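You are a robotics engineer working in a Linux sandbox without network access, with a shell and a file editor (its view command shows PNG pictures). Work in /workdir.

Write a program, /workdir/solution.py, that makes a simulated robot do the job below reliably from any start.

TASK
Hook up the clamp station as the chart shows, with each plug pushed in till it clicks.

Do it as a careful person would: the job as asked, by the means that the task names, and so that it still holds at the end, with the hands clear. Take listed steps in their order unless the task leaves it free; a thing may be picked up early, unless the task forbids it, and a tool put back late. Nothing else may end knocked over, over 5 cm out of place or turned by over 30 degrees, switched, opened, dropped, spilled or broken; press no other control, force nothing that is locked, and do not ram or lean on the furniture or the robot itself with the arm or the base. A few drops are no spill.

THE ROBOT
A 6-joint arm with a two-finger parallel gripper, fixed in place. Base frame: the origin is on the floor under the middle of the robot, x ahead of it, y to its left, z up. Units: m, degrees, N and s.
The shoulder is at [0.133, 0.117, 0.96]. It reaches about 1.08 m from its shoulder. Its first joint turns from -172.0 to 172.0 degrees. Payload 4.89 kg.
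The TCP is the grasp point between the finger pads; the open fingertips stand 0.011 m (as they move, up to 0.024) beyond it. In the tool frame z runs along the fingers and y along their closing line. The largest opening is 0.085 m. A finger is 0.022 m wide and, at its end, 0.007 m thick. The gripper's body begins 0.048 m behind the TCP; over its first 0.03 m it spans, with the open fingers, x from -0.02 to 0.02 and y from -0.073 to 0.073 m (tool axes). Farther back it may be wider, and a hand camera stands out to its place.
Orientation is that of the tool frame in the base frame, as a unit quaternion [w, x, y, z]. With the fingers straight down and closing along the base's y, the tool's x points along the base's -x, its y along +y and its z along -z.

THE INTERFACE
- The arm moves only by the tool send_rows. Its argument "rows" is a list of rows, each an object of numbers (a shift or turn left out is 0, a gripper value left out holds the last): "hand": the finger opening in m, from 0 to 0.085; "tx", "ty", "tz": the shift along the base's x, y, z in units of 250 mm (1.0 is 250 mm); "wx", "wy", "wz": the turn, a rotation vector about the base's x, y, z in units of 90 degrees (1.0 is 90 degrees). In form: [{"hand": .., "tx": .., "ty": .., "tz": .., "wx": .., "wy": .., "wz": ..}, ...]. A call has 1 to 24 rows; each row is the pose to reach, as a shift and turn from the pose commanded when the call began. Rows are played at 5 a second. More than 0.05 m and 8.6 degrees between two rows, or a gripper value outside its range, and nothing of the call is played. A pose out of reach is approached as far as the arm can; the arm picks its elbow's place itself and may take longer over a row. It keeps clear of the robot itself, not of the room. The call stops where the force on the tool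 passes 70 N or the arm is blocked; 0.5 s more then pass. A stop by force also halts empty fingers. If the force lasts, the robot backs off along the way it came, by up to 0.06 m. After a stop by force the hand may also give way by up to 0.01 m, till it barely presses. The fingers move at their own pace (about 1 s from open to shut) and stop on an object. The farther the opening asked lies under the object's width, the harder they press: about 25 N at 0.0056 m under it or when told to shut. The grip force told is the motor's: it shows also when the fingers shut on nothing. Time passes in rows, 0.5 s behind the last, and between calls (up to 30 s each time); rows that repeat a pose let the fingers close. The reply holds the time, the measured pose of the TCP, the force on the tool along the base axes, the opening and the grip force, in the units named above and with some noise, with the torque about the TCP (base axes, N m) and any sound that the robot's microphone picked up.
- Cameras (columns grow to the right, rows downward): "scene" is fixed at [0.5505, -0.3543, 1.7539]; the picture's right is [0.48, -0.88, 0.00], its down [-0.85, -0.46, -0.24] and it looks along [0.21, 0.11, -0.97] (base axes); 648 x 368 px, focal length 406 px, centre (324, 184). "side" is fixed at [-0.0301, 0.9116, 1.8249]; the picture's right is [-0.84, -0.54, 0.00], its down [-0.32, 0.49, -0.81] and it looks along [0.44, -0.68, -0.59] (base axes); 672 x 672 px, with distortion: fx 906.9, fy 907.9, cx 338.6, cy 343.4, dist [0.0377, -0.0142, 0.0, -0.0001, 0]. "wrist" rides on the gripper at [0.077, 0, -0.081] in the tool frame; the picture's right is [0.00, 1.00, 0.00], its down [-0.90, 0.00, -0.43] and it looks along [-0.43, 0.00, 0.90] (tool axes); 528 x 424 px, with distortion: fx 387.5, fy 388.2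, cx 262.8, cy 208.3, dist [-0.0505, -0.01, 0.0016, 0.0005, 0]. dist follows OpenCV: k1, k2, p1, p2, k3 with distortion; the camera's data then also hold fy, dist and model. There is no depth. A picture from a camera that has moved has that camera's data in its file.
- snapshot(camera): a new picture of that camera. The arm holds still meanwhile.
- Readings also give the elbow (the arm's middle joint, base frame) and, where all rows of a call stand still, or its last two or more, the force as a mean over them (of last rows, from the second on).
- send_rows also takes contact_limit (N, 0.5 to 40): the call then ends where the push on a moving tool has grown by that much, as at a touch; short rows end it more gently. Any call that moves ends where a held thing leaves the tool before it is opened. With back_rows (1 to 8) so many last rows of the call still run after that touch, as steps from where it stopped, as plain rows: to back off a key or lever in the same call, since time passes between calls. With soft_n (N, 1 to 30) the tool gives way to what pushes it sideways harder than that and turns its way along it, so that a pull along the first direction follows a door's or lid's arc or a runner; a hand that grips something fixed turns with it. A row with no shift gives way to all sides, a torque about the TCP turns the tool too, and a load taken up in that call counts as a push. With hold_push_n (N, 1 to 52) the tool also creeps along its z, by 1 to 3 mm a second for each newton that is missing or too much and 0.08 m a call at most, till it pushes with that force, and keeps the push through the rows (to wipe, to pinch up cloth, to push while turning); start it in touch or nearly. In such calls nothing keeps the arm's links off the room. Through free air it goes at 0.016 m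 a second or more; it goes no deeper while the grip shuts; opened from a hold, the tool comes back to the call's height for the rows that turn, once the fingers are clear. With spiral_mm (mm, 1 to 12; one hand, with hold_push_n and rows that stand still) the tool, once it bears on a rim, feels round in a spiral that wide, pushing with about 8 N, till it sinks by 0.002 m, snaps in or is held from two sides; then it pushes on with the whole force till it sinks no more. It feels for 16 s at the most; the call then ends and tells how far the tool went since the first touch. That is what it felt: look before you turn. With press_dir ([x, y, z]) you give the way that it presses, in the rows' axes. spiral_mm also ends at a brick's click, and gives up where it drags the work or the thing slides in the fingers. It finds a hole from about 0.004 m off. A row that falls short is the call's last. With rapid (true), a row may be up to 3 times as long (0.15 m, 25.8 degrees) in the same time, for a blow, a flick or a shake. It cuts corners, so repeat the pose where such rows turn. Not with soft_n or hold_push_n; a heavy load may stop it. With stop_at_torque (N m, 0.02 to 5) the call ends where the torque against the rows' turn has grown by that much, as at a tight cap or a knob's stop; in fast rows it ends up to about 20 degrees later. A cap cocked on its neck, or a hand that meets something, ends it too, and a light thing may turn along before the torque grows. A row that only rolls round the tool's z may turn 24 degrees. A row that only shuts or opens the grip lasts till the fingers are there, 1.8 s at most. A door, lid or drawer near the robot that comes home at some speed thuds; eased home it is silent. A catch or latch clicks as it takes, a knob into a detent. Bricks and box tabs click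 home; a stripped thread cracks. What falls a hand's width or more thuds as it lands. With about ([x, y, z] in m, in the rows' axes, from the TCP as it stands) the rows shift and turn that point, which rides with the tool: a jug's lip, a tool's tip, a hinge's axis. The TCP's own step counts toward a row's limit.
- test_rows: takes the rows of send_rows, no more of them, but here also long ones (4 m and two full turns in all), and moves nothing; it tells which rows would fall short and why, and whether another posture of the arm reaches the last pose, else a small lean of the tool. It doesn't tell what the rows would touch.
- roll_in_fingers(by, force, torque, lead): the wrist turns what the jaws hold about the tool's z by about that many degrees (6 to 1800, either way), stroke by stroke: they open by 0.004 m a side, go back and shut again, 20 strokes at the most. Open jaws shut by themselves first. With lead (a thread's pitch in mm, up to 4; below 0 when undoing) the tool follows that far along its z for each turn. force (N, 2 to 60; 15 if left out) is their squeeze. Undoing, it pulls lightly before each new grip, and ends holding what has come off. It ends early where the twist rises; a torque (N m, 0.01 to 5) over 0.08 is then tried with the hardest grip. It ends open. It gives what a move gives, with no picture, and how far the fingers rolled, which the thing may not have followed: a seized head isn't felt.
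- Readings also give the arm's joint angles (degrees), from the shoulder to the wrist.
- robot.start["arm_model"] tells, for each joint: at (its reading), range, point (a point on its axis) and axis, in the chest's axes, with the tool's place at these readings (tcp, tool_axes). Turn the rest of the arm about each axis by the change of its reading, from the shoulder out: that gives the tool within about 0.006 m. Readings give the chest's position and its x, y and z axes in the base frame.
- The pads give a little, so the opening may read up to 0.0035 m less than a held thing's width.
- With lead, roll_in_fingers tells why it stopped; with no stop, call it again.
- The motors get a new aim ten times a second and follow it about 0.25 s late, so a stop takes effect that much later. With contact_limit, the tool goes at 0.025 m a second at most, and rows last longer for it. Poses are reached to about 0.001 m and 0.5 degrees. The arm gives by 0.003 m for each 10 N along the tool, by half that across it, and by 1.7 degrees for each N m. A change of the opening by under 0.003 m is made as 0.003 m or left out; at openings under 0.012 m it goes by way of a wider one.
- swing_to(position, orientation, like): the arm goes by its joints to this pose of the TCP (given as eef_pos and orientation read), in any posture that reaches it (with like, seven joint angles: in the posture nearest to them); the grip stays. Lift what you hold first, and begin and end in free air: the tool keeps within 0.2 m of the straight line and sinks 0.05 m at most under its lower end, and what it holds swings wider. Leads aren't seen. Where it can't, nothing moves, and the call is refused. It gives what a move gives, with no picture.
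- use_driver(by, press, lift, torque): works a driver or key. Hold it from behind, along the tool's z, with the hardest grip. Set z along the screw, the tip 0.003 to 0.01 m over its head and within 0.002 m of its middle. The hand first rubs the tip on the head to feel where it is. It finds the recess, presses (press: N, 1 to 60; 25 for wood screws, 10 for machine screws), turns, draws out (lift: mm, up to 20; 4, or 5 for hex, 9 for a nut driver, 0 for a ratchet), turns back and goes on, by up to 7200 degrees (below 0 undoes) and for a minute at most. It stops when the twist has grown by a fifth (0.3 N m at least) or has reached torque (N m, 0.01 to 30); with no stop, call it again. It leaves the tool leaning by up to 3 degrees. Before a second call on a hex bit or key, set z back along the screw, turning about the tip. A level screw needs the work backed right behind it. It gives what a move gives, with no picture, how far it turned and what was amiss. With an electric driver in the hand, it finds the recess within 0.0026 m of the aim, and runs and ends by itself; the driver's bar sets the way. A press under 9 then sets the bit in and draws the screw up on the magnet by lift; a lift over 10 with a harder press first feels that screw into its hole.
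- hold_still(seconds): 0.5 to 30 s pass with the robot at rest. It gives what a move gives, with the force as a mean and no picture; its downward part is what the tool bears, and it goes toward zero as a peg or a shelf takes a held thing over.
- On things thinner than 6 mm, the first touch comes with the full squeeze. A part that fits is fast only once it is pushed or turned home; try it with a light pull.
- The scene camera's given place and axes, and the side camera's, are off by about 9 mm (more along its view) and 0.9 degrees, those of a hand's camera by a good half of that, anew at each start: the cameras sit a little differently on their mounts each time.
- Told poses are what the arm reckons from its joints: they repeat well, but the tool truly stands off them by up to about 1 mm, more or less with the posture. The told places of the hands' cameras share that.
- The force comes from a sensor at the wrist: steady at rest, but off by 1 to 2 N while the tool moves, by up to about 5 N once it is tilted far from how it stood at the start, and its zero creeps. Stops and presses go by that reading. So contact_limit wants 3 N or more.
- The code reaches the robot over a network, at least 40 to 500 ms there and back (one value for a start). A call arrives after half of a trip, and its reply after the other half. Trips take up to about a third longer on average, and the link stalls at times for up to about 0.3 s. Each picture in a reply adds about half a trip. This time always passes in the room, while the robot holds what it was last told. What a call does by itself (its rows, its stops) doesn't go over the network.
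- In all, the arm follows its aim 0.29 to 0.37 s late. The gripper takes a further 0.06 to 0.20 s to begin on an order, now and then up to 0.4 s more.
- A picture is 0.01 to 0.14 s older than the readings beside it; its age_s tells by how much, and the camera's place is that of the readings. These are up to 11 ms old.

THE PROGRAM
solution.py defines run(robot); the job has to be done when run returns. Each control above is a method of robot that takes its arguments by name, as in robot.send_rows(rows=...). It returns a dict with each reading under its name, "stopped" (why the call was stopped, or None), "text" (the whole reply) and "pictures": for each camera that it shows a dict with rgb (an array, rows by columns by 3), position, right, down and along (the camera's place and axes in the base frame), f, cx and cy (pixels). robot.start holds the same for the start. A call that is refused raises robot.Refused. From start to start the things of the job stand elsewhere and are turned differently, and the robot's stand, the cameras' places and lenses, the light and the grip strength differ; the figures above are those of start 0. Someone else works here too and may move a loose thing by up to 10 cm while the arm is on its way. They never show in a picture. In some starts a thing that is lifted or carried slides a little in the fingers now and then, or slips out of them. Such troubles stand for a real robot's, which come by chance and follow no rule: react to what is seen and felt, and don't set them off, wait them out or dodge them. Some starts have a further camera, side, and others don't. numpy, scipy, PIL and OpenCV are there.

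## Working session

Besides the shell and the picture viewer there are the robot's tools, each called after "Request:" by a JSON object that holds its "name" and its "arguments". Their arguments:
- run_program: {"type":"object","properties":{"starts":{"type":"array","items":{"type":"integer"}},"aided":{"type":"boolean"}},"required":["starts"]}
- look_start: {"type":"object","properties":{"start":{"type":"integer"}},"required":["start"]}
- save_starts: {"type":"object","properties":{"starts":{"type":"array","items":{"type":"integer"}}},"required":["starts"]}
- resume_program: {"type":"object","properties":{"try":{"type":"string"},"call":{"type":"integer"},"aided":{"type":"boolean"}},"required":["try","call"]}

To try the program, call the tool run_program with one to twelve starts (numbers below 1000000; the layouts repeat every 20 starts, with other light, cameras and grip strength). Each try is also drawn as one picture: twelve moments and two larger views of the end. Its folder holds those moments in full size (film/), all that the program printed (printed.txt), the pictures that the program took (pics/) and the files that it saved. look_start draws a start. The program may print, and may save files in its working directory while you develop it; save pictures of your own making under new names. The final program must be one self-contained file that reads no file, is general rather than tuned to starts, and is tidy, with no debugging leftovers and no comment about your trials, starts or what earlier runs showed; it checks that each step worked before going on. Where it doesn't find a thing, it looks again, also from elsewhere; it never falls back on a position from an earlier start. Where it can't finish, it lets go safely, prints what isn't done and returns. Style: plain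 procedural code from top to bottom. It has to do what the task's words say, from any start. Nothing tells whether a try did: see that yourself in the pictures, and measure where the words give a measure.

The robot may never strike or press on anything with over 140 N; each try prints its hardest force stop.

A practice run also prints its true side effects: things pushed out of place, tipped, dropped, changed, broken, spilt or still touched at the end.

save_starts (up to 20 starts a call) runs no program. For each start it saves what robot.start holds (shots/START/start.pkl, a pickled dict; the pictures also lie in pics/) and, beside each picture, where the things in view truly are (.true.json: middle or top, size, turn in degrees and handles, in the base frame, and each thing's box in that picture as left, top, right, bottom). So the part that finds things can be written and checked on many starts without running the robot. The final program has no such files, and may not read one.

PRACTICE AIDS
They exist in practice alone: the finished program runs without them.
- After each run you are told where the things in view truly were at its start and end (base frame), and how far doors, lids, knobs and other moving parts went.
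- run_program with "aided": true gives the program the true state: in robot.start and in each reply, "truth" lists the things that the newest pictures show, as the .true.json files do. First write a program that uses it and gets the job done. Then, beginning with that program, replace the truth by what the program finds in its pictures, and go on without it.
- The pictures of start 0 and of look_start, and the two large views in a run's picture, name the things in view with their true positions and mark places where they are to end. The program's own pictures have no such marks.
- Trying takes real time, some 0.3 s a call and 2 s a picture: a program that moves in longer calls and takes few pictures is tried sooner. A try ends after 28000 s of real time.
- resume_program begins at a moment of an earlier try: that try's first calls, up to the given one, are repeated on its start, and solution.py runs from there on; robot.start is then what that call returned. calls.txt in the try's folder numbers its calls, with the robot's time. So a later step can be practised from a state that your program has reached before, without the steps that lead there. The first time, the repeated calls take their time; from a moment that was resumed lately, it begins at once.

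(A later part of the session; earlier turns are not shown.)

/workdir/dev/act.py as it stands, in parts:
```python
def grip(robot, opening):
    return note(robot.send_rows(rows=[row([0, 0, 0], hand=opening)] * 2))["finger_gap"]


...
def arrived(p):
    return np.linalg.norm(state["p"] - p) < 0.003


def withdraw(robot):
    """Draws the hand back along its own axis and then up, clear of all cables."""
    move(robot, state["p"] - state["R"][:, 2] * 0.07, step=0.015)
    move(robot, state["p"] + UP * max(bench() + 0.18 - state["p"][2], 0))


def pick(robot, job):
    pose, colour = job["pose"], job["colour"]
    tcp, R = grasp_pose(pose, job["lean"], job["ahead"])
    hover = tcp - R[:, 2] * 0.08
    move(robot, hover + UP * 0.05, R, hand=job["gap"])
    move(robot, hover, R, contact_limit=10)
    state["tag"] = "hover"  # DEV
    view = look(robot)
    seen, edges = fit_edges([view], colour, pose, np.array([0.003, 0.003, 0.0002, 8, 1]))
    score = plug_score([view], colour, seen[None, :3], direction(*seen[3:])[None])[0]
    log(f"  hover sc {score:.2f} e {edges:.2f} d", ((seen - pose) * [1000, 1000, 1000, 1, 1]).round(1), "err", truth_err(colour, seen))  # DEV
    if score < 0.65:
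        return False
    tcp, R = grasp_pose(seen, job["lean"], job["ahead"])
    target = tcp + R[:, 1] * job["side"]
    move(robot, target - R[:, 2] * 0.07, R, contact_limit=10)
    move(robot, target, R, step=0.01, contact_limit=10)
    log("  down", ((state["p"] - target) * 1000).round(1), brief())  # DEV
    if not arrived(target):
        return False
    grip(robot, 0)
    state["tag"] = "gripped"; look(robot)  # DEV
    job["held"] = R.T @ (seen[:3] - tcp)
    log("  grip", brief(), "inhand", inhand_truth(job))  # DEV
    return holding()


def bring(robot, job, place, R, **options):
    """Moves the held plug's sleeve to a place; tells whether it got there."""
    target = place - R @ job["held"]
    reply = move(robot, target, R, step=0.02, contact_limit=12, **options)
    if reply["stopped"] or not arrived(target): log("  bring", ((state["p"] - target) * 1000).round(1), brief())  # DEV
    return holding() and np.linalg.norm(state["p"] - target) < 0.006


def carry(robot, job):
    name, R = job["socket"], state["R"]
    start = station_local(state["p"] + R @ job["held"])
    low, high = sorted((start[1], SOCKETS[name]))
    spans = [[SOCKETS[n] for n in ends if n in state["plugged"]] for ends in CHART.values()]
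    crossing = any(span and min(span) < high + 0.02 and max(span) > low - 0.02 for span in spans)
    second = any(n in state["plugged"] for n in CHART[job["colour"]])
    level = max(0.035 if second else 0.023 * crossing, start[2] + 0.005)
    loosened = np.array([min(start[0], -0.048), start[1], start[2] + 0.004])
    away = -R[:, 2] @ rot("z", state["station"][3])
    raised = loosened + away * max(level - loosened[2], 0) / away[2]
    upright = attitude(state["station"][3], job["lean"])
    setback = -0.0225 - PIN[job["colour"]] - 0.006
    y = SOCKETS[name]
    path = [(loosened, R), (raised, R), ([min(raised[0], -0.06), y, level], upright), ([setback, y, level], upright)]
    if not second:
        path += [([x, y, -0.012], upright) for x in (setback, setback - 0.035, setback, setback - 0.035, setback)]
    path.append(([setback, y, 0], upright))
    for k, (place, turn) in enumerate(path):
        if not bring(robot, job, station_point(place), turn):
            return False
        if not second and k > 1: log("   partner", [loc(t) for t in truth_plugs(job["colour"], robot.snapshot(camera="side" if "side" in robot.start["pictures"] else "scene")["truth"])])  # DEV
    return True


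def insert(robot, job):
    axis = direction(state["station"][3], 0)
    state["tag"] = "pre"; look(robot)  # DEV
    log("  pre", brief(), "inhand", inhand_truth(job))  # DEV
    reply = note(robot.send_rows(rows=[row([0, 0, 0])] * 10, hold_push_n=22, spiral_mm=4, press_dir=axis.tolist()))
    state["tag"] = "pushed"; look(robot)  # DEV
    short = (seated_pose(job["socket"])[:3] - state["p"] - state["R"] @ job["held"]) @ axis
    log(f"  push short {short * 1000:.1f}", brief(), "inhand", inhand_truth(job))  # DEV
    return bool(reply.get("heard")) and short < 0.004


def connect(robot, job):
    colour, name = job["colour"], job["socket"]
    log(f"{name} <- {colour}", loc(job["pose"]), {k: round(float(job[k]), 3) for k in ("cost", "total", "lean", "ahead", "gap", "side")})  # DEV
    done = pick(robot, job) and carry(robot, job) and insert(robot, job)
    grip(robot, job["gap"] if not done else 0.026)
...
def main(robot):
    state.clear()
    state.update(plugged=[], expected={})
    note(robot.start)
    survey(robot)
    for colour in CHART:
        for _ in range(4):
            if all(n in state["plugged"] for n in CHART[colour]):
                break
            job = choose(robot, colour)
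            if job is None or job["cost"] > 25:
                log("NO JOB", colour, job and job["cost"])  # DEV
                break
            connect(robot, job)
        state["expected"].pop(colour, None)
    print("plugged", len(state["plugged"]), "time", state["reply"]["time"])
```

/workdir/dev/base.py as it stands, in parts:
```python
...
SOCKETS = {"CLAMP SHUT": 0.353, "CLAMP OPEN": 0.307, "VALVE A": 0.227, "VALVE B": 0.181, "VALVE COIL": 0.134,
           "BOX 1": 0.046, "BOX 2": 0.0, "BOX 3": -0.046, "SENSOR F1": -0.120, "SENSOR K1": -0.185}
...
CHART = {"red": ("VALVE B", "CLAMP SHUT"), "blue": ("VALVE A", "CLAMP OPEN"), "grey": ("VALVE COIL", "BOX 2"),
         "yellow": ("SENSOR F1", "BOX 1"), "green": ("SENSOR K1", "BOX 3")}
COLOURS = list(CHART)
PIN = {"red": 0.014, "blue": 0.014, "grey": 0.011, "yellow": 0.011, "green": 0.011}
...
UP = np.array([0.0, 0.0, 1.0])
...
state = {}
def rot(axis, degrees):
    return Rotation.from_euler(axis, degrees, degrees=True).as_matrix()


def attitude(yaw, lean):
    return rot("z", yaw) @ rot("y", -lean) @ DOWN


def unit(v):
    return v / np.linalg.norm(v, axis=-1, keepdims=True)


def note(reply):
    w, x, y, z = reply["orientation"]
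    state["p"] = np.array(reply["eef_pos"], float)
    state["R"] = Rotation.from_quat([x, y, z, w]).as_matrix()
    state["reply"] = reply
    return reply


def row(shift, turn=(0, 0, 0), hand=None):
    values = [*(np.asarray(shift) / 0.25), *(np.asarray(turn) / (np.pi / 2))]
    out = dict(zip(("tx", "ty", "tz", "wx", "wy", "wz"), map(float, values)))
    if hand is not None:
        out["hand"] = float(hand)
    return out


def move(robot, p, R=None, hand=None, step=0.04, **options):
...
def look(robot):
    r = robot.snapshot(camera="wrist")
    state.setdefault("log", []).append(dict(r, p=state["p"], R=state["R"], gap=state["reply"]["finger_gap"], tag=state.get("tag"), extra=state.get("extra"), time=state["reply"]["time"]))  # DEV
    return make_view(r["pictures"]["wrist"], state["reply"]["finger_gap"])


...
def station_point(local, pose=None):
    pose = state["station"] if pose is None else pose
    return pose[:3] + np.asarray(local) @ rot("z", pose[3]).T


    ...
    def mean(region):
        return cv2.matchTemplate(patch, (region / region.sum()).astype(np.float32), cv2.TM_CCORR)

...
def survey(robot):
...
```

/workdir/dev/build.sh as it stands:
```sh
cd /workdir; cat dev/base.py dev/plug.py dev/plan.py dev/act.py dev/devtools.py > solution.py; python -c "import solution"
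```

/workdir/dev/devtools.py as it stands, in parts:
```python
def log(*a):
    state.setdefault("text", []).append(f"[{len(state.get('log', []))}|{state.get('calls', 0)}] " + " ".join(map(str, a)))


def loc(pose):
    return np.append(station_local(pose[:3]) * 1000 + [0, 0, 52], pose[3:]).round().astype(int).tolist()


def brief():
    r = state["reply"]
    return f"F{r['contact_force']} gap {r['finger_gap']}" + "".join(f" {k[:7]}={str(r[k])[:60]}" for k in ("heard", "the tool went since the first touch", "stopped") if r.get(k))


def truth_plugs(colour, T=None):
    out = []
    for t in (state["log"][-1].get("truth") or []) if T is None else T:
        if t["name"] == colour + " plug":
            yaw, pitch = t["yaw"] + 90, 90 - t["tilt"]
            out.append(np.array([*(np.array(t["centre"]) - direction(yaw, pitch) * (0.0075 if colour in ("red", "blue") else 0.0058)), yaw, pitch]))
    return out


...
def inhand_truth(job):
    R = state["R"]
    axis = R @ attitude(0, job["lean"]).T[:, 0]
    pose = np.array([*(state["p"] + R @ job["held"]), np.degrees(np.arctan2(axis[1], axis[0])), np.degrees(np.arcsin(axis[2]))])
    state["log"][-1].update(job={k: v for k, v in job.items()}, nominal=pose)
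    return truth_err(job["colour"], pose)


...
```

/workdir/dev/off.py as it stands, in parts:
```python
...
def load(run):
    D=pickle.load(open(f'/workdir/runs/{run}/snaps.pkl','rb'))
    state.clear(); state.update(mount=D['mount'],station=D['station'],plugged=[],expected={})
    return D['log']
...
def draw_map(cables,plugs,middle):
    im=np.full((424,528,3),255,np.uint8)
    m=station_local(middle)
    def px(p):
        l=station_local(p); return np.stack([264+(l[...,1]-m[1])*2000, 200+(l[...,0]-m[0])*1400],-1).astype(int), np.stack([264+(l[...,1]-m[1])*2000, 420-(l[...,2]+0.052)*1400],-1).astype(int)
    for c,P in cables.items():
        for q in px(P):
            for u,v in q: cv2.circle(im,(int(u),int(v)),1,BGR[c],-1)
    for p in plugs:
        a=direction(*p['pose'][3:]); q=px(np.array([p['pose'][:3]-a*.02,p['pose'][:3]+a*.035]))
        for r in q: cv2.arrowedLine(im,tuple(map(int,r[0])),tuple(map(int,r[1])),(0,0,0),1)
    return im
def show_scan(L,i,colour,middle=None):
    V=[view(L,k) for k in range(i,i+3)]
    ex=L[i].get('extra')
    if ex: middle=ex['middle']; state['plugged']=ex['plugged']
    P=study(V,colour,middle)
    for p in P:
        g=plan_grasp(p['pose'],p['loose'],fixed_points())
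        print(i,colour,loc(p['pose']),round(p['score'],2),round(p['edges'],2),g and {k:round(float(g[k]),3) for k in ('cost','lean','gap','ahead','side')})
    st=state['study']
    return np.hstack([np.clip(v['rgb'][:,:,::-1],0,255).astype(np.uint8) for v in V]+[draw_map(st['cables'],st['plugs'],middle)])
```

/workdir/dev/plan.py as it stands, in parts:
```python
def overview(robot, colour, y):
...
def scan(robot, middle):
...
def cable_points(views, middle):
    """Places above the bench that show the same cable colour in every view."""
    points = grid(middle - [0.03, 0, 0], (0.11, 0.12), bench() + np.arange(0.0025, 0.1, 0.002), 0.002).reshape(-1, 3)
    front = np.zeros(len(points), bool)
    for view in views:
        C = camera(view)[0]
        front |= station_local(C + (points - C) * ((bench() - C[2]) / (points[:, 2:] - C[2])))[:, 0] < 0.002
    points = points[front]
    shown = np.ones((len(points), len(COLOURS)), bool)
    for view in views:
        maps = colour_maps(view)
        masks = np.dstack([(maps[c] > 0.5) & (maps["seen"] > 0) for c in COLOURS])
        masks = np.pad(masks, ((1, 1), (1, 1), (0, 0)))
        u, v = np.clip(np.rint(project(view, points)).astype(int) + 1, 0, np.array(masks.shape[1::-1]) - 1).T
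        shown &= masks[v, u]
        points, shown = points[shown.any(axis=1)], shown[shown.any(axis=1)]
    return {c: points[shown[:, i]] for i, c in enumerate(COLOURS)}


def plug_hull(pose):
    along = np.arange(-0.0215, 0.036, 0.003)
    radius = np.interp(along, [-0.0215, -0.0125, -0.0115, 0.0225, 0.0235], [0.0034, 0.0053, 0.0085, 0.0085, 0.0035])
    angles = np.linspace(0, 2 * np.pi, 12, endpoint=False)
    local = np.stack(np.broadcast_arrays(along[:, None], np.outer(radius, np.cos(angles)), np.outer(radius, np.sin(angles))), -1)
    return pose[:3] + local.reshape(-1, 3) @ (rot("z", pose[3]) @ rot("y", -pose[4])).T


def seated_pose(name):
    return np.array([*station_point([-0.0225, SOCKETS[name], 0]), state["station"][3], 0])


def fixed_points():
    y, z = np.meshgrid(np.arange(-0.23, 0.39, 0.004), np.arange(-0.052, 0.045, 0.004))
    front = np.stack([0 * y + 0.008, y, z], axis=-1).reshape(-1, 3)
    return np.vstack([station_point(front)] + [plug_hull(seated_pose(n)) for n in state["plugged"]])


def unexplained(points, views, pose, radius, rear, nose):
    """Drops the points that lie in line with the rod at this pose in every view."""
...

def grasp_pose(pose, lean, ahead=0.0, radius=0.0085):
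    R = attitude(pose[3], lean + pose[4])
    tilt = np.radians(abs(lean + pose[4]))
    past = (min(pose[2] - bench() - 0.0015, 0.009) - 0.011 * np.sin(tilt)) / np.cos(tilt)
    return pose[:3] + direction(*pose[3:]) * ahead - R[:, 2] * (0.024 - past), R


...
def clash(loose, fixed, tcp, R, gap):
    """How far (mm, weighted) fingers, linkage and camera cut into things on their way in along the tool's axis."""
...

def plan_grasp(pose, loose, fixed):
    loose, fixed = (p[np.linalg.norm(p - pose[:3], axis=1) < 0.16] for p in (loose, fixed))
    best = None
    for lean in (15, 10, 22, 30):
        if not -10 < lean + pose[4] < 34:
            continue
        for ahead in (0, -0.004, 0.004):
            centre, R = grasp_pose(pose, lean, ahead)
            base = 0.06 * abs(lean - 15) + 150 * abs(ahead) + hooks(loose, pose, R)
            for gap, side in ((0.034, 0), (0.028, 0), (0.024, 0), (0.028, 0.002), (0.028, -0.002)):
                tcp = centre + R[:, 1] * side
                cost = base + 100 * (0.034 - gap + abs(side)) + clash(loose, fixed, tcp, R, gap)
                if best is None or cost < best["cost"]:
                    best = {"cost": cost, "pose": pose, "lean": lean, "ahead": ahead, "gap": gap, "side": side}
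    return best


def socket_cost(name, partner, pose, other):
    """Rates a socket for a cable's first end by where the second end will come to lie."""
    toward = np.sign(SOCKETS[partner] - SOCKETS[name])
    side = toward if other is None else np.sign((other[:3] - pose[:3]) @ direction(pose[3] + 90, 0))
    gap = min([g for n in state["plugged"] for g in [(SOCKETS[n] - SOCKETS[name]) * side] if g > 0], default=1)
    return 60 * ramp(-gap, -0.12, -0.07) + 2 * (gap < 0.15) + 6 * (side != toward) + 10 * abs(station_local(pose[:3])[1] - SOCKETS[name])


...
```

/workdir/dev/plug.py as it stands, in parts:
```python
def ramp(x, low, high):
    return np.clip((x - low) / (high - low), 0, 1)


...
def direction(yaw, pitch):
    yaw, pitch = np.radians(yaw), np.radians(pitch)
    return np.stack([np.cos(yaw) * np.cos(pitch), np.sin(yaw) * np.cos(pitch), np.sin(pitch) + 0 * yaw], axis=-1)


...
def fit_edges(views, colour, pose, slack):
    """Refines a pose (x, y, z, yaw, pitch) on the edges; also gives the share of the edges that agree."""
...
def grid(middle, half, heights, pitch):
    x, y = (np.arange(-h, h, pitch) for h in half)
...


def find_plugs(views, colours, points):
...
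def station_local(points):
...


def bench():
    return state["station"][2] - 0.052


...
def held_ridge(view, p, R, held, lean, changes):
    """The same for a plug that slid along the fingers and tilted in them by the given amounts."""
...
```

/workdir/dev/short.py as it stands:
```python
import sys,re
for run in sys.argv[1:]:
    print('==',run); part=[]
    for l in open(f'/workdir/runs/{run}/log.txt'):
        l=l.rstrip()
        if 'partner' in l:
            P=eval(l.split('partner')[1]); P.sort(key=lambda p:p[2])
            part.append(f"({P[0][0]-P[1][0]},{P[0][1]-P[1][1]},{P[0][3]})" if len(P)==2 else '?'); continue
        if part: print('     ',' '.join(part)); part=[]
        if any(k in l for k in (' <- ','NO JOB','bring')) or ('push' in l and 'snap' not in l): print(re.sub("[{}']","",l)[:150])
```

```bash
cd /workdir; sed -i 's/90 - t\["tilt"\]/t["tilt"] - 90/' dev/devtools.py
python - <<'EOF'
s=open('dev/plan.py').read()
a=s.index('def socket_cost')
s=s[:a]+'''def free_gap(name, side):
    """Distance from a socket to the next plugged one on a side."""
    return min([gap for n in state["plugged"] for gap in [(SOCKETS[n] - SOCKETS[name]) * side] if gap > 0], default=1)


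def trace(points, pose):
    """Follows a cable from its plug's boot."""
    heading = -direction(*pose[3:])
    path, misses = [pose[:3] + heading * 0.022], 0
    while len(path) < 20 and misses < 3:
        ahead = path[-1] + heading * 0.008
        near = points[np.linalg.norm(points - ahead, axis=1) < 0.008] - ahead
        misses = 0 if len(near) > 4 else misses + 1
        if not misses:
            ahead += near.mean(axis=0) - heading * (near.mean(axis=0) @ heading)
        heading = unit(heading + unit(ahead - path[-1]))
        path.append(ahead)
    return np.array(path[:len(path) - misses])


def away_from(points, path, distance):
    return points[np.linalg.norm(points[:, None] - path, axis=2).min(axis=1) > distance]


def study(views, colour, middle):
    """Gives the loose plugs of a colour round a place, each with what lies in the way of taking it."""
    points = grid(middle, (0.08, 0.1), bench() + np.arange(0.0085, 0.08, 0.004), 0.004)
    plugs = find_plugs(views, COLOURS, points)
    for plug in plugs:
        plug["pose"], plug["edges"] = fit_edges(views, plug["colour"], plug["pose"], np.array([0.003] * 3 + [10, 10]))
    plugs = [p for p in plugs if p["score"] + p["edges"] / 4 > 0.85]
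    cables = cable_points(views, middle)
    for plug in plugs:
        cables = {c: unexplained(cables[c], views, plug["pose"], 0.0115, 0.012, 0.027) for c in COLOURS}
    mine = [p for p in plugs if p["colour"] == colour and socket_at(p["pose"]) not in state["plugged"]]
    for plug in mine:
        plug["own"] = unexplained(cables[colour], views, plug["pose"], 0.009, 0.04, 0)
        plug["path"] = trace(cables[colour], plug["pose"])
        plug["others"] = np.vstack([cables[c] for c in COLOURS if c != colour]
                                   + [plug_hull(p["pose"]) for p in plugs if p is not plug])
    state["study"] = dict(views=views, cables=cables, plugs=plugs, middle=middle)  # DEV
    return mine


def socket_at(pose):
    return next((n for n in SOCKETS if np.linalg.norm((station_local(pose[:3]) - [-0.027, SOCKETS[n], 0]) * [0.7, 1, 1]) < 0.008), None)


def locate(robot, colour):
    """Finds the loose plugs of a cable, first where one is expected and then all along the bench."""
    plugs, spotted = [], []
    if colour in state["expected"]:
        place = state["expected"].pop(colour)
        plugs = study(scan(robot, place), colour, place)
    for y in sorted((-0.2, 0.07, 0.34), key=lambda y: abs(y - np.mean([SOCKETS[n] for n in CHART[colour]]))):
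        if plugs or len(spotted) >= len(free_sockets(colour)):
            break
        spotted += [p for p in overview(robot, colour, y)
                    if all(np.linalg.norm(p["pose"][:3] - q["pose"][:3]) > 0.02 for q in spotted)]
    places = [p["pose"][:3] for p in sorted(spotted, key=lambda p: -p["score"])]
    if len(places) > 1 and np.linalg.norm(places[0] - places[1]) < 0.13:
        places.insert(0, (places[0] + places[1]) / 2)
    for place in places:
        plugs = plugs or study(scan(robot, place), colour, place)
    return plugs


def free_sockets(colour):
    return [n for n in CHART[colour] if n not in state["plugged"]]


def plan_connection(plugs):
    """Picks the plug, the grasp and the socket; a first end must leave the second one room to be taken."""
    jobs, fixed = [], fixed_points()
    for plug in plugs:
        pose, free = plug["pose"], free_sockets(plug["colour"])
        grasp = plan_grasp(pose, np.vstack([plug["own"], plug["others"]]), fixed)
        grasp["cost"] += 12 * sum(np.linalg.norm(pose[:3] - place) < 0.008 for place in state["missed"])
        log("  plug", plug["colour"], loc(pose), f"sc {plug['score']:.2f} e {plug['edges']:.2f} cost {grasp['cost']:.1f} path {len(plug['path'])}")  # DEV
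        if socket_at(pose) in free:
            return dict(grasp, plug=plug, colour=plug["colour"], socket=socket_at(pose), side=0, total=0)
        other = next((p["pose"][:3] for p in plugs if p is not plug), plug["path"][-1])
        side = np.sign((other - pose[:3]) @ direction(pose[3] + 90, 0)) * (len(free) == 2)
        for name, partner in zip(free, free[::-1]):
            gap, flipped = free_gap(name, side), side * (SOCKETS[partner] - SOCKETS[name]) < 0
            extra = 60 * ramp(-gap, -0.115, -0.07) + 2 * (gap < 0.15) + 3 * flipped
            extra += 10 * abs(station_local(pose[:3])[1] - SOCKETS[name])
            jobs.append(dict(grasp, plug=plug, colour=plug["colour"], socket=name, side=side,
                             total=grasp["cost"] + extra, extra=extra))
    return min(jobs, key=lambda job: job["total"]), min(jobs, key=lambda job: job["extra"] + 0.1 * job["cost"])


def plan_drag(plug):
    """Finds where to pinch a plug's cable and where to pull it so that the plug comes to lie free."""
    pose, path, fixed = plug["pose"], plug["path"], fixed_points()
    still = np.vstack([plug["others"], away_from(plug["own"], path, 0.011)])
    here, anchors = station_local(pose[:3]), [SOCKETS[n] for n in CHART[plug["colour"]] if n in state["plugged"]]
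    goals = []
    for x in np.clip([here[0] - 0.03, here[0] - 0.06], -0.17, -0.06):
        for y in here[1] + np.arange(-0.12, 0.121, 0.01):
            goal = np.array([*station_point([x, y, -0.0435]), state["station"][3], 0])
            settled = goal.copy()
            if anchors:
                settled[:3] = station_point([-0.04, y, -0.0435])
            strain = sum(200 * max(abs(y - anchor) - 0.095, 0.07 - abs(y - anchor), 0) for anchor in anchors)
            goals.append((plan_grasp(settled, still, fixed, quick=True)["cost"] + strain + 20 * np.linalg.norm(goal[:3] - pose[:3]), goal))
    goals.sort(key=lambda g: g[0])
    best = None
    for i in range(2, min(len(path) - 1, 13)):
        tangent = path[i - 1] - path[i + 1]
        yaw = (np.degrees(np.arctan2(tangent[1], tangent[0])) + 90) % 180 - 90
        pinch = np.array([*path[i], yaw, 0]) - [0, 0, 0.002, 0, 0]
        loose = np.vstack([plug["others"], away_from(plug["own"], path[max(i - 3, 0):i + 4], 0.012), plug_hull(pose)])
        for lean in (4, 15):
            tcp, R = grasp_pose(pinch, lean)
            base = clash(loose, fixed, tcp, R, 0.016) + 0.4 * i + 0.1 * lean
            base += 12 * sum(np.linalg.norm(path[i] - place) < 0.012 for place in state["missed"])
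            for cost, goal in goals[:16]:
                turn = np.clip((goal[3] - pose[3] + 180) % 360 - 180, -60, 60)
                end = goal[:3] + rot("z", turn) @ (tcp - pose[:3])
                end[2] = tcp[2] + 0.004
                cost += base + max(clash(still, fixed, tcp + (end - tcp) * s, rot("z", turn * s) @ R, 0.008) for s in (0.33, 0.67, 1))
                cost += 100 * (abs(yaw + turn) > 100)
                if best is None or cost < best["cost"]:
                    best = {"cost": cost, "place": path[i], "tcp": tcp, "R": R, "end": end, "turn": turn, "goal": goal}
    return best
'''
s=s.replace('''def plan_grasp(pose, loose, fixed):''','''def plan_grasp(pose, loose, fixed, quick=False):''')
s=s.replace('''    for lean in (15, 10, 22, 30):
        if not -10 < lean + pose[4] < 34:
            continue
        for ahead in (0, -0.004, 0.004):''','''    for lean in (15, 30) if quick else (15, 10, 22, 30):
        for ahead in (0,) if quick else (0, -0.004, 0.004):''')
s=s.replace("base = 0.06 * abs(lean - 15) +","base = 0.06 * abs(lean - 15) + max(abs(lean + pose[4] - 10) - 24, 0) +")
s=s.replace('''for gap, side in ((0.034, 0), (0.028, 0), (0.024, 0), (0.028, 0.002), (0.028, -0.002)):
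                tcp = centre + R[:, 1] * side
                cost = base + 100 * (0.034 - gap + abs(side))''','''for gap, aside in ((0.028, 0),) if quick else ((0.034, 0), (0.028, 0), (0.024, 0), (0.028, 0.002), (0.028, -0.002)):
                tcp = centre + R[:, 1] * aside
                cost = base + 100 * (0.034 - gap + abs(aside))''').replace('"side": side}','"aside": aside}')
s=s.replace("def grasp_pose(pose, lean, ahead=0.0, radius=0.0085):","def grasp_pose(pose, lean, ahead=0.0):")
s=s.replace("grid(middle - [0.03, 0, 0], (0.11, 0.12),","grid(middle - [0.04, 0, 0], (0.12, 0.14),")
s=s.replace('''            return dict(grasp, plug=plug, colour=plug["colour"], socket=socket_at(pose), side=0, total=0)''','''            job = dict(grasp, plug=plug, colour=plug["colour"], socket=socket_at(pose), side=0, total=0)
            return job, job''')
open('dev/plan.py','w').write(s)

s=open('dev/act.py').read()
s=s.replace('job["side"]\n','job["aside"]\n')
s=s.replace('''    state["tag"] = "gripped"; look(robot)  # DEV
    job["held"] = R.T @ (seen[:3] - tcp)
''','''    state["tag"] = "gripped"  # DEV
    job["held"] = R.T @ (seen[:3] - tcp)
    job["ridge"] = held_ridge(look(robot), state["p"], state["R"], job["held"], job["lean"], np.zeros((1, 2)))[0]
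''')
s=s.replace('''    if not arrived(target):
        return False
    grip''','''    if not arrived(target):
        state["missed"].append(pose[:3])
        return False
    grip''')
a=s.index('def carry'); 
s=s[:a]+'''def carry(robot, job):
    """Takes the held plug in front of its socket: over plugged cables, and so that a loose second end trails aside."""
    R, y, side = state["R"], SOCKETS[job["socket"]], job["side"]
    start = station_local(state["p"] + R @ job["held"])
    detour = y + side * np.clip(free_gap(job["socket"], side) - 0.09, 0, 0.05)
    spans = [[SOCKETS[n] for n in ends if n in state["plugged"]] for ends in CHART.values()]
    crossing = any(s and min(s) < max(start[1], detour) + 0.035 and max(s) > min(start[1], detour) - 0.035 for s in spans)
    level = max((0.02 if crossing else -0.02) if side else 0.035, start[2] + 0.005)
    loosened = np.array([min(start[0], -0.048), start[1], start[2] + 0.004])
    away = -R[:, 2] @ rot("z", state["station"][3])
    raised = loosened + away * (level - loosened[2]) / away[2]
    upright = attitude(state["station"][3], job["lean"])
    path = [(loosened, R), (raised, R), ([min(raised[0], -0.06), detour, level], upright), ([-0.05, detour, level], upright),
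            ([-0.05, detour, min(level, 0)], upright), ([-0.05, y, 0], upright)]
    for k, (place, turn) in enumerate(path):
        if not bring(robot, job, station_point(place), turn):
            return False
        if side and k > 1: log("   partner", [loc(t) for t in truth_plugs(job["colour"], robot.snapshot(camera="scene")["truth"])])  # DEV
    return True


def follow_slide(robot, job):
    """Measures how the plug has slid and tilted in the fingers since it was gripped."""
    changes = np.array([(slide, tilt) for slide in np.arange(-0.003, 0.009, 0.00025) for tilt in range(-16, 17)])
    state["tag"] = "pre"  # DEV
    match = held_ridge(look(robot), state["p"], state["R"], job["held"], job["lean"], changes) @ job["ridge"]
    best = np.argmax(match - (changes[:, 1] / 60) ** 2)
    log(f"  slide {changes[best, 0] * 1000:.1f} tilt {changes[best, 1]} match {match[best]:.2f}", "inhand", inhand_truth(job))  # DEV
    if match[best] > 0.6:
        job["held"] = job["held"] + [0, 0, changes[best, 0]]
        job["lean"] -= changes[best, 1]


def insert(robot, job, force):
    axis = direction(state["station"][3], 0)
    reply = note(robot.send_rows(rows=[row([0, 0, 0])] * 10, hold_push_n=force, spiral_mm=4, press_dir=axis.tolist()))
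    state["tag"] = "pushed"; look(robot)  # DEV
    short = (seated_pose(job["socket"])[:3] - state["p"] - state["R"] @ job["held"]) @ axis
    log(f"  push short {short * 1000:.1f}", brief(), "inhand", inhand_truth(job))  # DEV
    if job["side"]: log("   partner", [loc(t) for t in truth_plugs(job["colour"])])  # DEV
    return bool(reply.get("heard")) and short < 0.004


def connect(robot, job):
    colour, name = job["colour"], job["socket"]
    log(f"{name} <- {colour}", loc(job["pose"]), {k: round(float(job[k]), 3) for k in ("cost", "total", "lean", "ahead", "gap", "side")})  # DEV
    done = pick(robot, job)
    if done and socket_at(job["pose"]) == name:
        bring(robot, job, station_point([station_local(job["pose"][:3])[0], SOCKETS[name], 0]), attitude(state["station"][3], job["lean"]))
        done = insert(robot, job, 30)
    elif done and (done := carry(robot, job)):
        follow_slide(robot, job)
        front = station_point([-0.0285 - PIN[colour], SOCKETS[name], 0])
        done = bring(robot, job, front, attitude(state["station"][3], job["lean"])) and insert(robot, job, 22)
    place = state["p"] + state["R"][:, 2] * 0.02
    grip(robot, 0.026)
    withdraw(robot)
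    if done:
        state["plugged"].append(name)
        place = station_point([-0.04, SOCKETS[name] + 0.06 * job["side"], 0])
    if not done or job["side"]:
        state["expected"][colour] = place


def drag(robot, plug):
    """Pinches the cable behind a plug and pulls the plug out into the open."""
    plan = plan_drag(plug)
    if plan is None:
        return False
    tcp, R = plan["tcp"], plan["R"]
    log("DRAG", plug["colour"], loc(plug["pose"]), "->", loc(plan["goal"]), "at", loc(plan["place"]), f"cost {plan['cost']:.1f}")  # DEV
    move(robot, tcp - R[:, 2] * 0.09 + UP * 0.05, R, hand=0.016)
    move(robot, tcp - R[:, 2] * 0.09, R)
    state["tag"] = "draghover"; look(robot)  # DEV
    move(robot, tcp + R[:, 2] * 0.0015, R, step=0.01, contact_limit=8)
    log("  down", ((state["p"] - tcp) * 1000).round(1), brief())  # DEV
    if arrived(tcp) and 0.002 < grip(robot, 0) < 0.008:
        move(robot, tcp + UP * 0.004, R)
        move(robot, plan["end"], rot("z", plan["turn"]) @ R, step=0.01, contact_limit=10)
        state["tag"] = "dragged"; look(robot)  # DEV
        log("  pulled", ((state["p"] - plan["end"]) * 1000).round(1), brief())  # DEV
        state["expected"][plug["colour"]] = plan["goal"][:3]
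    else:
        log("  no pinch", brief())  # DEV
        state["missed"].append(plan["place"])
        state["expected"][plug["colour"]] = plug["pose"][:3]
    grip(robot, 0.016)
    withdraw(robot)
    return True


def hook_up(robot, colour):
    drags = 0
    for _ in range(9):
        if not free_sockets(colour):
            break
        plugs = locate(robot, colour)
        if not plugs:
            log("NO JOB", colour)  # DEV
            continue
        job, wanted = plan_connection(plugs)
        if job["total"] > 15 + 4 * drags and drags < 4 and drag(robot, wanted["plug"]):
            drags += 1
        elif job["cost"] < 35:
            connect(robot, job)
        else:
            break


def main(robot):
    state.clear()
    state.update(plugged=[], expected={}, missed=[])
    note(robot.start)
    survey(robot)
    for colour in CHART:
        hook_up(robot, colour)
    print("plugged", len(state["plugged"]), "time", state["reply"]["time"])
'''
open('dev/act.py','w').write(s)
s=open('dev/devtools.py').read()
s=s.replace("job={k: v for k, v in job.items()}",'job={k: v for k, v in job.items() if k != "plug"}')
open('dev/devtools.py','w').write(s)
s=open('dev/off.py').read()
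s=s.replace("expected={})","expected={},missed=[])")
a=s.index("    for p in P:\n        g=plan"); b=s.index("    st=state['study']")
s=s[:a]+'''    state['text']=[]
    if P:
        job,w=plan_connection(P); print(i,*state['text'],job['socket'],round(job['total'],1),'lean',job['lean'])
        d=plan_drag(w['plug']) if job['total']>15 else None
        if d: print('   drag',loc(d['place']),'->',loc(d['goal']),'turn',round(d['turn']),'cost',round(d['cost'],1))
    else: print(i,'none')
'''+s[b:]
s=s.replace('''    for p in plugs:
        a=dir''','''    for p in plugs:
        if 'path' in p:
            for q in px(p['path']): cv2.polylines(im,[q.astype(np.int32)],False,(255,0,255),1)
        a=dir''').replace("*2000","*1700").replace("200+(l","230+(l")
open('dev/off.py','w').write(s)
s=open('dev/short.py').read()
s=s.replace("'NO JOB','bring'","'NO JOB','bring','DRAG','no pinch','CHECK'").replace("if any(k","if ('down' in l or 'pulled' in l) and 'stopped' in l or any(k")
open('dev/short.py','w').write(s)
EOF
sh dev/build.sh; cd dev; cat > t1.py <<'EOF'
from off import *
ims=[]
for a in sys.argv[1:]:
    run,i,c=a.split(':'); ims.append(show_scan(load(run),int(i),c))
cv2.imwrite('/workdir/v/a.png',cv2.resize(np.vstack(ims),None,fx=.75,fy=.75,interpolation=cv2.INTER_AREA))
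EOF
time python t1.py 009_start0:18:red 009_start3:40:grey 009_start5:59:yellow 009_start5:70:green
```

```text
18 [0|0]   plug red [-24, 191, 9, -30, 0] sc 0.94 e 0.85 cost 42.1 path 20 CLAMP SHUT 43.7 lean 30
   drag [-85, 225, 5] -> [-60, 251, 9, 0, 0] turn 30 cost 4.8
40 [0|0]   plug grey [-58, 165, 8, 65, 1] sc 0.92 e 0.76 cost 48.0 path 16 BOX 2 49.7 lean 10
   drag [-88, 102, 5] -> [-88, 45, 9, 0, 0] turn -60 cost 6.6
59 [0|0]   plug yellow [-23, -122, 9, -30, 0] sc 0.94 e 0.87 cost 99.5 path 20 BOX 1 101.2 lean 30
   drag [-96, -77, 5] -> [-83, -182, 9, 0, 0] turn 30 cost 8.5
70 [0|0]   plug green [-30, -162, 8, 44, -1] sc 0.90 e 0.83 cost 101.1 path 18 BOX 3 102.3 lean 10
   drag [-92, -221, 5] -> [-60, -272, 9, 0, 0] turn -44 cost 6.5
real	0m6.297s
user	0m7.037s
sys	0m0.359s
```

View /workdir/v/a.png

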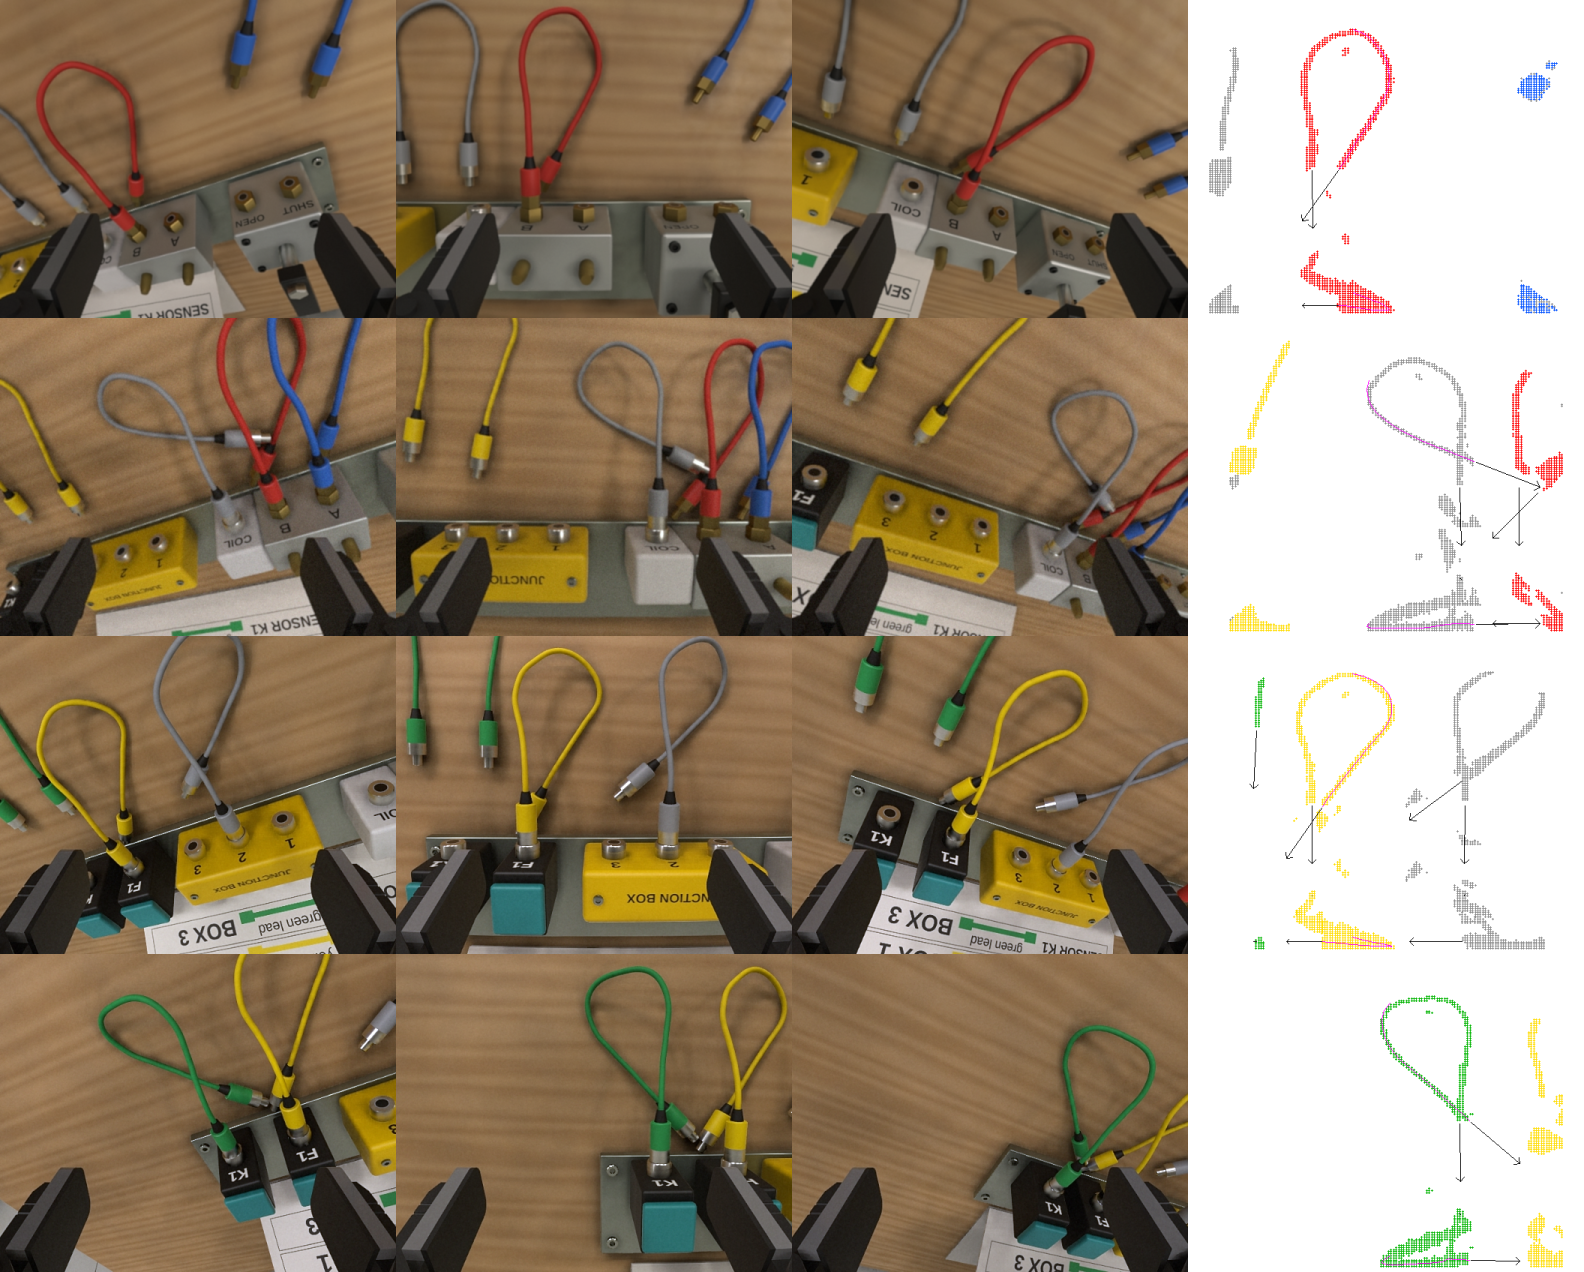

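```bash
cd /workdir; python - <<'EOF'
s=open('dev/plan.py').read()
s=s.replace('''            strain = sum(200 * max(abs(y - anchor) - 0.095, 0.07 - abs(y - anchor), 0) for anchor in anchors)
''','''            offsets = [(y - anchor) * np.sign(station_local(path[-8:]).mean(axis=0)[1] - anchor) for anchor in anchors]
            strain = sum(200 * max(offset - 0.095, 0.075 - offset, 0) for offset in offsets)
''')
open('dev/plan.py','w').write(s)
EOF
sh dev/build.sh
```

```text
(no output)
```

Request:
{"name": "run_program", "arguments": {"starts": [0,1,2,3,5,7], "aided": true}}

```text
start 0: the program ran to its end; ended at 966 s after 461 calls; force stops 0; side effects: none; picture: runs/010_start0/film.png
truly, at the start (base frame, m): blue hose middle [0.653, 0.159, 0.744]; blue plug middle [0.757, 0.137, 0.748], turned -122.0 degrees; blue plug middle [0.719, 0.076, 0.748], turned -121.0 degrees; red hose middle [0.615, -0.106, 0.744]; red plug middle [0.702, -0.043, 0.748], turned -74.0 degrees; red plug middle [0.722, -0.112, 0.748], turned -73.0 degrees; grey lead middle [0.699, -0.199, 0.744]; grey plug middle [0.8, -0.166, 0.748], turned -92.0 degrees; grey plug middle [0.797, -0.238, 0.748], turned -92.0 degrees; yellow lead middle [0.633, -0.348, 0.744]; yellow plug middle [0.73, -0.306, 0.748], turned -86.0 degrees; yellow plug middle [0.735, -0.378, 0.748], turned -86.0 degrees; green lead middle [0.655, -0.495, 0.744]; green plug middle [0.754, -0.459, 0.748], turned -90.0 degrees; green plug middle [0.754, -0.531, 0.748], turned -90.0 degrees
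truly, at the end (base frame, m): blue hose middle [0.72, -0.007, 0.78]; blue plug middle [0.82, 0.032, 0.792], turned -90.0 degrees; blue plug middle [0.82, -0.048, 0.792], turned -90.0 degrees; red hose middle [0.726, -0.008, 0.781]; red plug middle [0.82, 0.077, 0.792], turned -89.0 degrees; red plug middle [0.82, -0.094, 0.792], turned -92.0 degrees; grey lead middle [0.724, -0.207, 0.776]; grey plug middle [0.818, -0.141, 0.792], turned -90.0 degrees; grey plug middle [0.818, -0.275, 0.792], turned -91.0 degrees; yellow lead middle [0.723, -0.317, 0.779]; yellow plug middle [0.813, -0.231, 0.793], turned -86.0 degrees; yellow plug middle [0.818, -0.395, 0.792], turned -91.0 degrees; green lead middle [0.736, -0.389, 0.781]; green plug middle [0.818, -0.46, 0.792], turned -90.0 degrees; green plug middle [0.818, -0.322, 0.793], turned -90.0 degrees; station chart middle [1.085, -0.284, 0.873], turned -93.0 degrees
plugged 9 time 965.8
cpu 19 pics 132

start 1: the program ran to its end; ended at 711 s after 396 calls; force stops 0; side effects: none; picture: runs/010_start1/film.png
truly, at the start (base frame, m): blue hose middle [0.643, 0.154, 0.744]; blue plug middle [0.718, 0.229, 0.748], turned -65.0 degrees; blue plug middle [0.749, 0.164, 0.748], turned -65.0 degrees; red hose middle [0.61, -0.018, 0.746]; red plug middle [0.683, 0.059, 0.748], turned -63.0 degrees; red plug middle [0.714, 0.003, 0.749], turned -60.0 degrees; grey lead middle [0.635, -0.064, 0.744]; grey plug middle [0.739, -0.082, 0.748], turned -120.0 degrees; grey plug middle [0.703, -0.144, 0.748], turned -120.0 degrees; yellow lead middle [0.679, -0.227, 0.744]; yellow plug middle [0.778, -0.194, 0.748], turned -91.0 degrees; yellow plug middle [0.778, -0.262, 0.748], turned -90.0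 degrees; green lead middle [0.628, -0.325, 0.744]; green plug middle [0.729, -0.335, 0.748], turned -115.0 degrees; green plug middle [0.712, -0.387, 0.748], turned -108.0 degrees
truly, at the end (base frame, m): blue hose middle [0.72, 0.093, 0.78]; blue plug middle [0.82, 0.132, 0.792], turned -90.0 degrees; blue plug middle [0.82, 0.052, 0.792], turned -90.0 degrees; red hose middle [0.726, 0.092, 0.781]; red plug middle [0.82, 0.178, 0.792], turned -89.0 degrees; red plug middle [0.82, 0.007, 0.792], turned -92.0 degrees; grey lead middle [0.725, -0.107, 0.773]; grey plug middle [0.818, -0.041, 0.792], turned -90.0 degrees; grey plug middle [0.818, -0.175, 0.792], turned -90.0 degrees; yellow lead middle [0.727, -0.213, 0.774]; yellow plug middle [0.818, -0.129, 0.792], turned -90.0 degrees; yellow plug middle [0.818, -0.295, 0.792], turned -90.0 degrees; green lead middle [0.731, -0.285, 0.795]; green plug middle [0.818, -0.36, 0.793], turned -90.0 degrees; green plug middle [0.819, -0.221, 0.792], turned -90.0 degrees; station chart middle [1.151, -0.07, 0.873], turned -88.0 degrees
plugged 10 time 710.4
cpu 17 pics 114

start 2: the program ran to its end; ended at 637 s after 395 calls; force stops 0; side effects: none; picture: runs/010_start2/film.png
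truly, at the start (base frame, m): blue hose middle [0.523, 0.109, 0.742]; blue plug middle [0.628, 0.091, 0.748], turned -119.0 degrees; blue plug middle [0.594, 0.028, 0.749], turned -119.0 degrees; red hose middle [0.612, -0.073, 0.744]; red plug middle [0.698, -0.009, 0.748], turned -73.0 degrees; red plug middle [0.719, -0.078, 0.748], turned -73.0 degrees; grey lead middle [0.568, -0.201, 0.744]; grey plug middle [0.67, -0.175, 0.748], turned -96.0 degrees; grey plug middle [0.663, -0.247, 0.748], turned -96.0 degrees; yellow lead middle [0.635, -0.308, 0.744]; yellow plug middle [0.741, -0.305, 0.748], turned -108.0 degrees; yellow plug middle [0.718, -0.373, 0.748], turned -108.0 degrees; green lead middle [0.571, -0.478, 0.744]; green plug middle [0.662, -0.424, 0.748], turned -79.0 degrees; green plug middle [0.675, -0.495, 0.748], turned -79.0 degrees
truly, at the end (base frame, m): blue hose middle [0.601, 0.012, 0.759]; blue plug middle [0.77, 0.032, 0.792], turned -90.0 degrees; blue plug middle [0.5, -0.044, 0.647], turned 171.0 degrees; red hose middle [0.677, -0.009, 0.781]; red plug middle [0.77, 0.078, 0.792], turned -89.0 degrees; red plug middle [0.77, -0.094, 0.792], turned -90.0 degrees; grey lead middle [0.673, -0.207, 0.777]; grey plug middle [0.768, -0.141, 0.793], turned -89.0 degrees; grey plug middle [0.768, -0.275, 0.792], turned -90.0 degrees; yellow lead middle [0.676, -0.313, 0.778]; yellow plug middle [0.768, -0.229, 0.792], turned -90.0 degrees; yellow plug middle [0.768, -0.395, 0.792], turned -90.0 degrees; green lead middle [0.687, -0.382, 0.776]; green plug middle [0.768, -0.46, 0.792], turned -90.0 degrees; green plug middle [0.768, -0.321, 0.793], turned -91.0 degrees; station chart middle [1.052, -0.166, 0.873], turned -84.0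 degrees
plugged 9 time 636.7
cpu 17 pics 130

start 3: the program ran to its end; ended at 634 s after 396 calls; force stops 0; side effects: none; picture: runs/010_start3/film.png
truly, at the start (base frame, m): blue hose middle [0.514, 0.129, 0.744]; blue plug middle [0.621, 0.138, 0.748], turned -105.0 degrees; blue plug middle [0.602, 0.068, 0.748], turned -105.0 degrees; red hose middle [0.469, -0.03, 0.744]; red plug middle [0.573, -0.002, 0.748], turned -95.0 degrees; red plug middle [0.567, -0.074, 0.748], turned -95.0 degrees; grey lead middle [0.512, -0.124, 0.744]; grey plug middle [0.617, -0.122, 0.748], turned -109.0 degrees; grey plug middle [0.594, -0.19, 0.748], turned -109.0 degrees; yellow lead middle [0.517, -0.274, 0.744]; yellow plug middle [0.622, -0.262, 0.748], turned -104.0 degrees; yellow plug middle [0.605, -0.332, 0.748], turned -104.0 degrees; green lead middle [0.515, -0.421, 0.744]; green plug middle [0.621, -0.423, 0.748], turned -111.0 degrees; green plug middle [0.595, -0.49, 0.748], turned -111.0 degrees
truly, at the end (base frame, m): blue hose middle [0.571, 0.04, 0.778]; blue plug middle [0.67, 0.082, 0.792], turned -90.0 degrees; blue plug middle [0.67, 0.002, 0.792], turned -90.0 degrees; red hose middle [0.576, 0.041, 0.782]; red plug middle [0.669, 0.127, 0.792], turned -89.0 degrees; red plug middle [0.67, -0.043, 0.792], turned -91.0 degrees; grey lead middle [0.575, -0.157, 0.774]; grey plug middle [0.668, -0.091, 0.792], turned -90.0 degrees; grey plug middle [0.668, -0.225, 0.792], turned -90.0 degrees; yellow lead middle [0.578, -0.259, 0.776]; yellow plug middle [0.668, -0.179, 0.793], turned -90.0 degrees; yellow plug middle [0.668, -0.345, 0.792], turned -90.0 degrees; green lead middle [0.59, -0.32, 0.772];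 green plug middle [0.668, -0.409, 0.792], turned -91.0 degrees; green plug middle [0.668, -0.271, 0.793], turned -91.0 degrees; station chart middle [0.992, -0.231, 0.873], turned -94.0 degrees
plugged 10 time 633.5
cpu 18 pics 115

start 5: the program ran to its end; ended at 539 s after 326 calls; force stops 0; side effects: none; picture: runs/010_start5/film.png
truly, at the start (base frame, m): blue hose middle [0.582, 0.235, 0.744]; blue plug middle [0.686, 0.259, 0.748], turned -96.0 degrees; blue plug middle [0.678, 0.188, 0.748], turned -96.0 degrees; red hose middle [0.653, 0.064, 0.744]; red plug middle [0.753, 0.101, 0.748], turned -90.0 degrees; red plug middle [0.754, 0.029, 0.748], turned -90.0 degrees; grey lead middle [0.639, -0.054, 0.744]; grey plug middle [0.741, -0.027, 0.748], turned -95.0 degrees; grey plug middle [0.734, -0.099, 0.748], turned -95.0 degrees; yellow lead middle [0.645, -0.187, 0.744]; yellow plug middle [0.748, -0.165, 0.748], turned -98.0 degrees; yellow plug middle [0.738, -0.236, 0.748], turned -98.0 degrees; green lead middle [0.646, -0.321, 0.744]; green plug middle [0.747, -0.29, 0.748], turned -93.0 degrees; green plug middle [0.744, -0.362, 0.748], turned -93.0 degrees
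truly, at the end (base frame, m): blue hose middle [0.707, 0.153, 0.763]; blue plug middle [0.82, 0.182, 0.792], turned -90.0 degrees; blue plug middle [0.782, 0.067, 0.749], turned -117.0 degrees; red hose middle [0.728, 0.142, 0.776]; red plug middle [0.82, 0.228, 0.792], turned -89.0 degrees; red plug middle [0.819, 0.056, 0.791], turned -91.0 degrees; grey lead middle [0.725, -0.063, 0.774]; grey plug middle [0.818, 0.009, 0.793], turned -89.0 degrees; grey plug middle [0.818, -0.125, 0.792], turned -90.0 degrees; yellow lead middle [0.726, -0.163, 0.78]; yellow plug middle [0.818, -0.079, 0.792], turned -90.0 degrees; yellow plug middle [0.818, -0.245, 0.792], turned -90.0 degrees; green lead middle [0.738, -0.236, 0.78]; green plug middle [0.818, -0.31, 0.792], turned -90.0 degrees; green plug middle [0.818, -0.171, 0.793], turned -90.0 degrees; station chart middle [1.068, -0.117, 0.873], turned -90.0 degrees
plugged 9 time 538.4
cpu 15 pics 93

start 7: the program ran to its end; ended at 646 s after 409 calls; force stops 0; side effects: none; picture: runs/010_start7/film.png
truly, at the start (base frame, m): blue hose middle [0.574, 0.063, 0.744]; blue plug middle [0.676, 0.093, 0.748], turned -94.0 degrees; blue plug middle [0.672, 0.021, 0.748], turned -93.0 degrees; red hose middle [0.576, -0.073, 0.744]; red plug middle [0.671, -0.024, 0.748], turned -83.0 degrees; red plug middle [0.681, -0.096, 0.748], turned -83.0 degrees; grey lead middle [0.625, -0.211, 0.744]; grey plug middle [0.707, -0.146, 0.748], turned -72.0 degrees; grey plug middle [0.73, -0.215, 0.748], turned -72.0 degrees; yellow lead middle [0.588, -0.303, 0.744]; yellow plug middle [0.692, -0.282, 0.748], turned -98.0 degrees; yellow plug middle [0.681, -0.354, 0.748], turned -98.0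 degrees; green lead middle [0.638, -0.487, 0.744]; green plug middle [0.722, -0.424, 0.748], turned -73.0 degrees; green plug middle [0.743, -0.492, 0.748], turned -73.0 degrees
truly, at the end (base frame, m): blue hose middle [0.637, 0.017, 0.763]; blue plug middle [0.769, 0.032, 0.792], turned -89.0 degrees; blue plug middle [0.679, -0.076, 0.749], turned -134.0 degrees; red hose middle [0.677, -0.008, 0.777]; red plug middle [0.77, 0.077, 0.792], turned -89.0 degrees; red plug middle [0.769, -0.094, 0.792], turned -91.0 degrees; grey lead middle [0.671, -0.214, 0.775]; grey plug middle [0.763, -0.143, 0.792], turned -86.0 degrees; grey plug middle [0.768, -0.275, 0.792], turned -90.0 degrees; yellow lead middle [0.676, -0.314, 0.781]; yellow plug middle [0.768, -0.229, 0.792], turned -89.0 degrees; yellow plug middle [0.768, -0.395, 0.792], turned -90.0 degrees; green lead middle [0.687, -0.388, 0.78]; green plug middle [0.768, -0.46, 0.792], turned -90.0 degrees; green plug middle [0.768, -0.321, 0.793], turned -90.0 degrees; station chart middle [1.075, -0.276, 0.873], turned -80.0 degrees
plugged 8 time 645.7
cpu 22 pics 127
```

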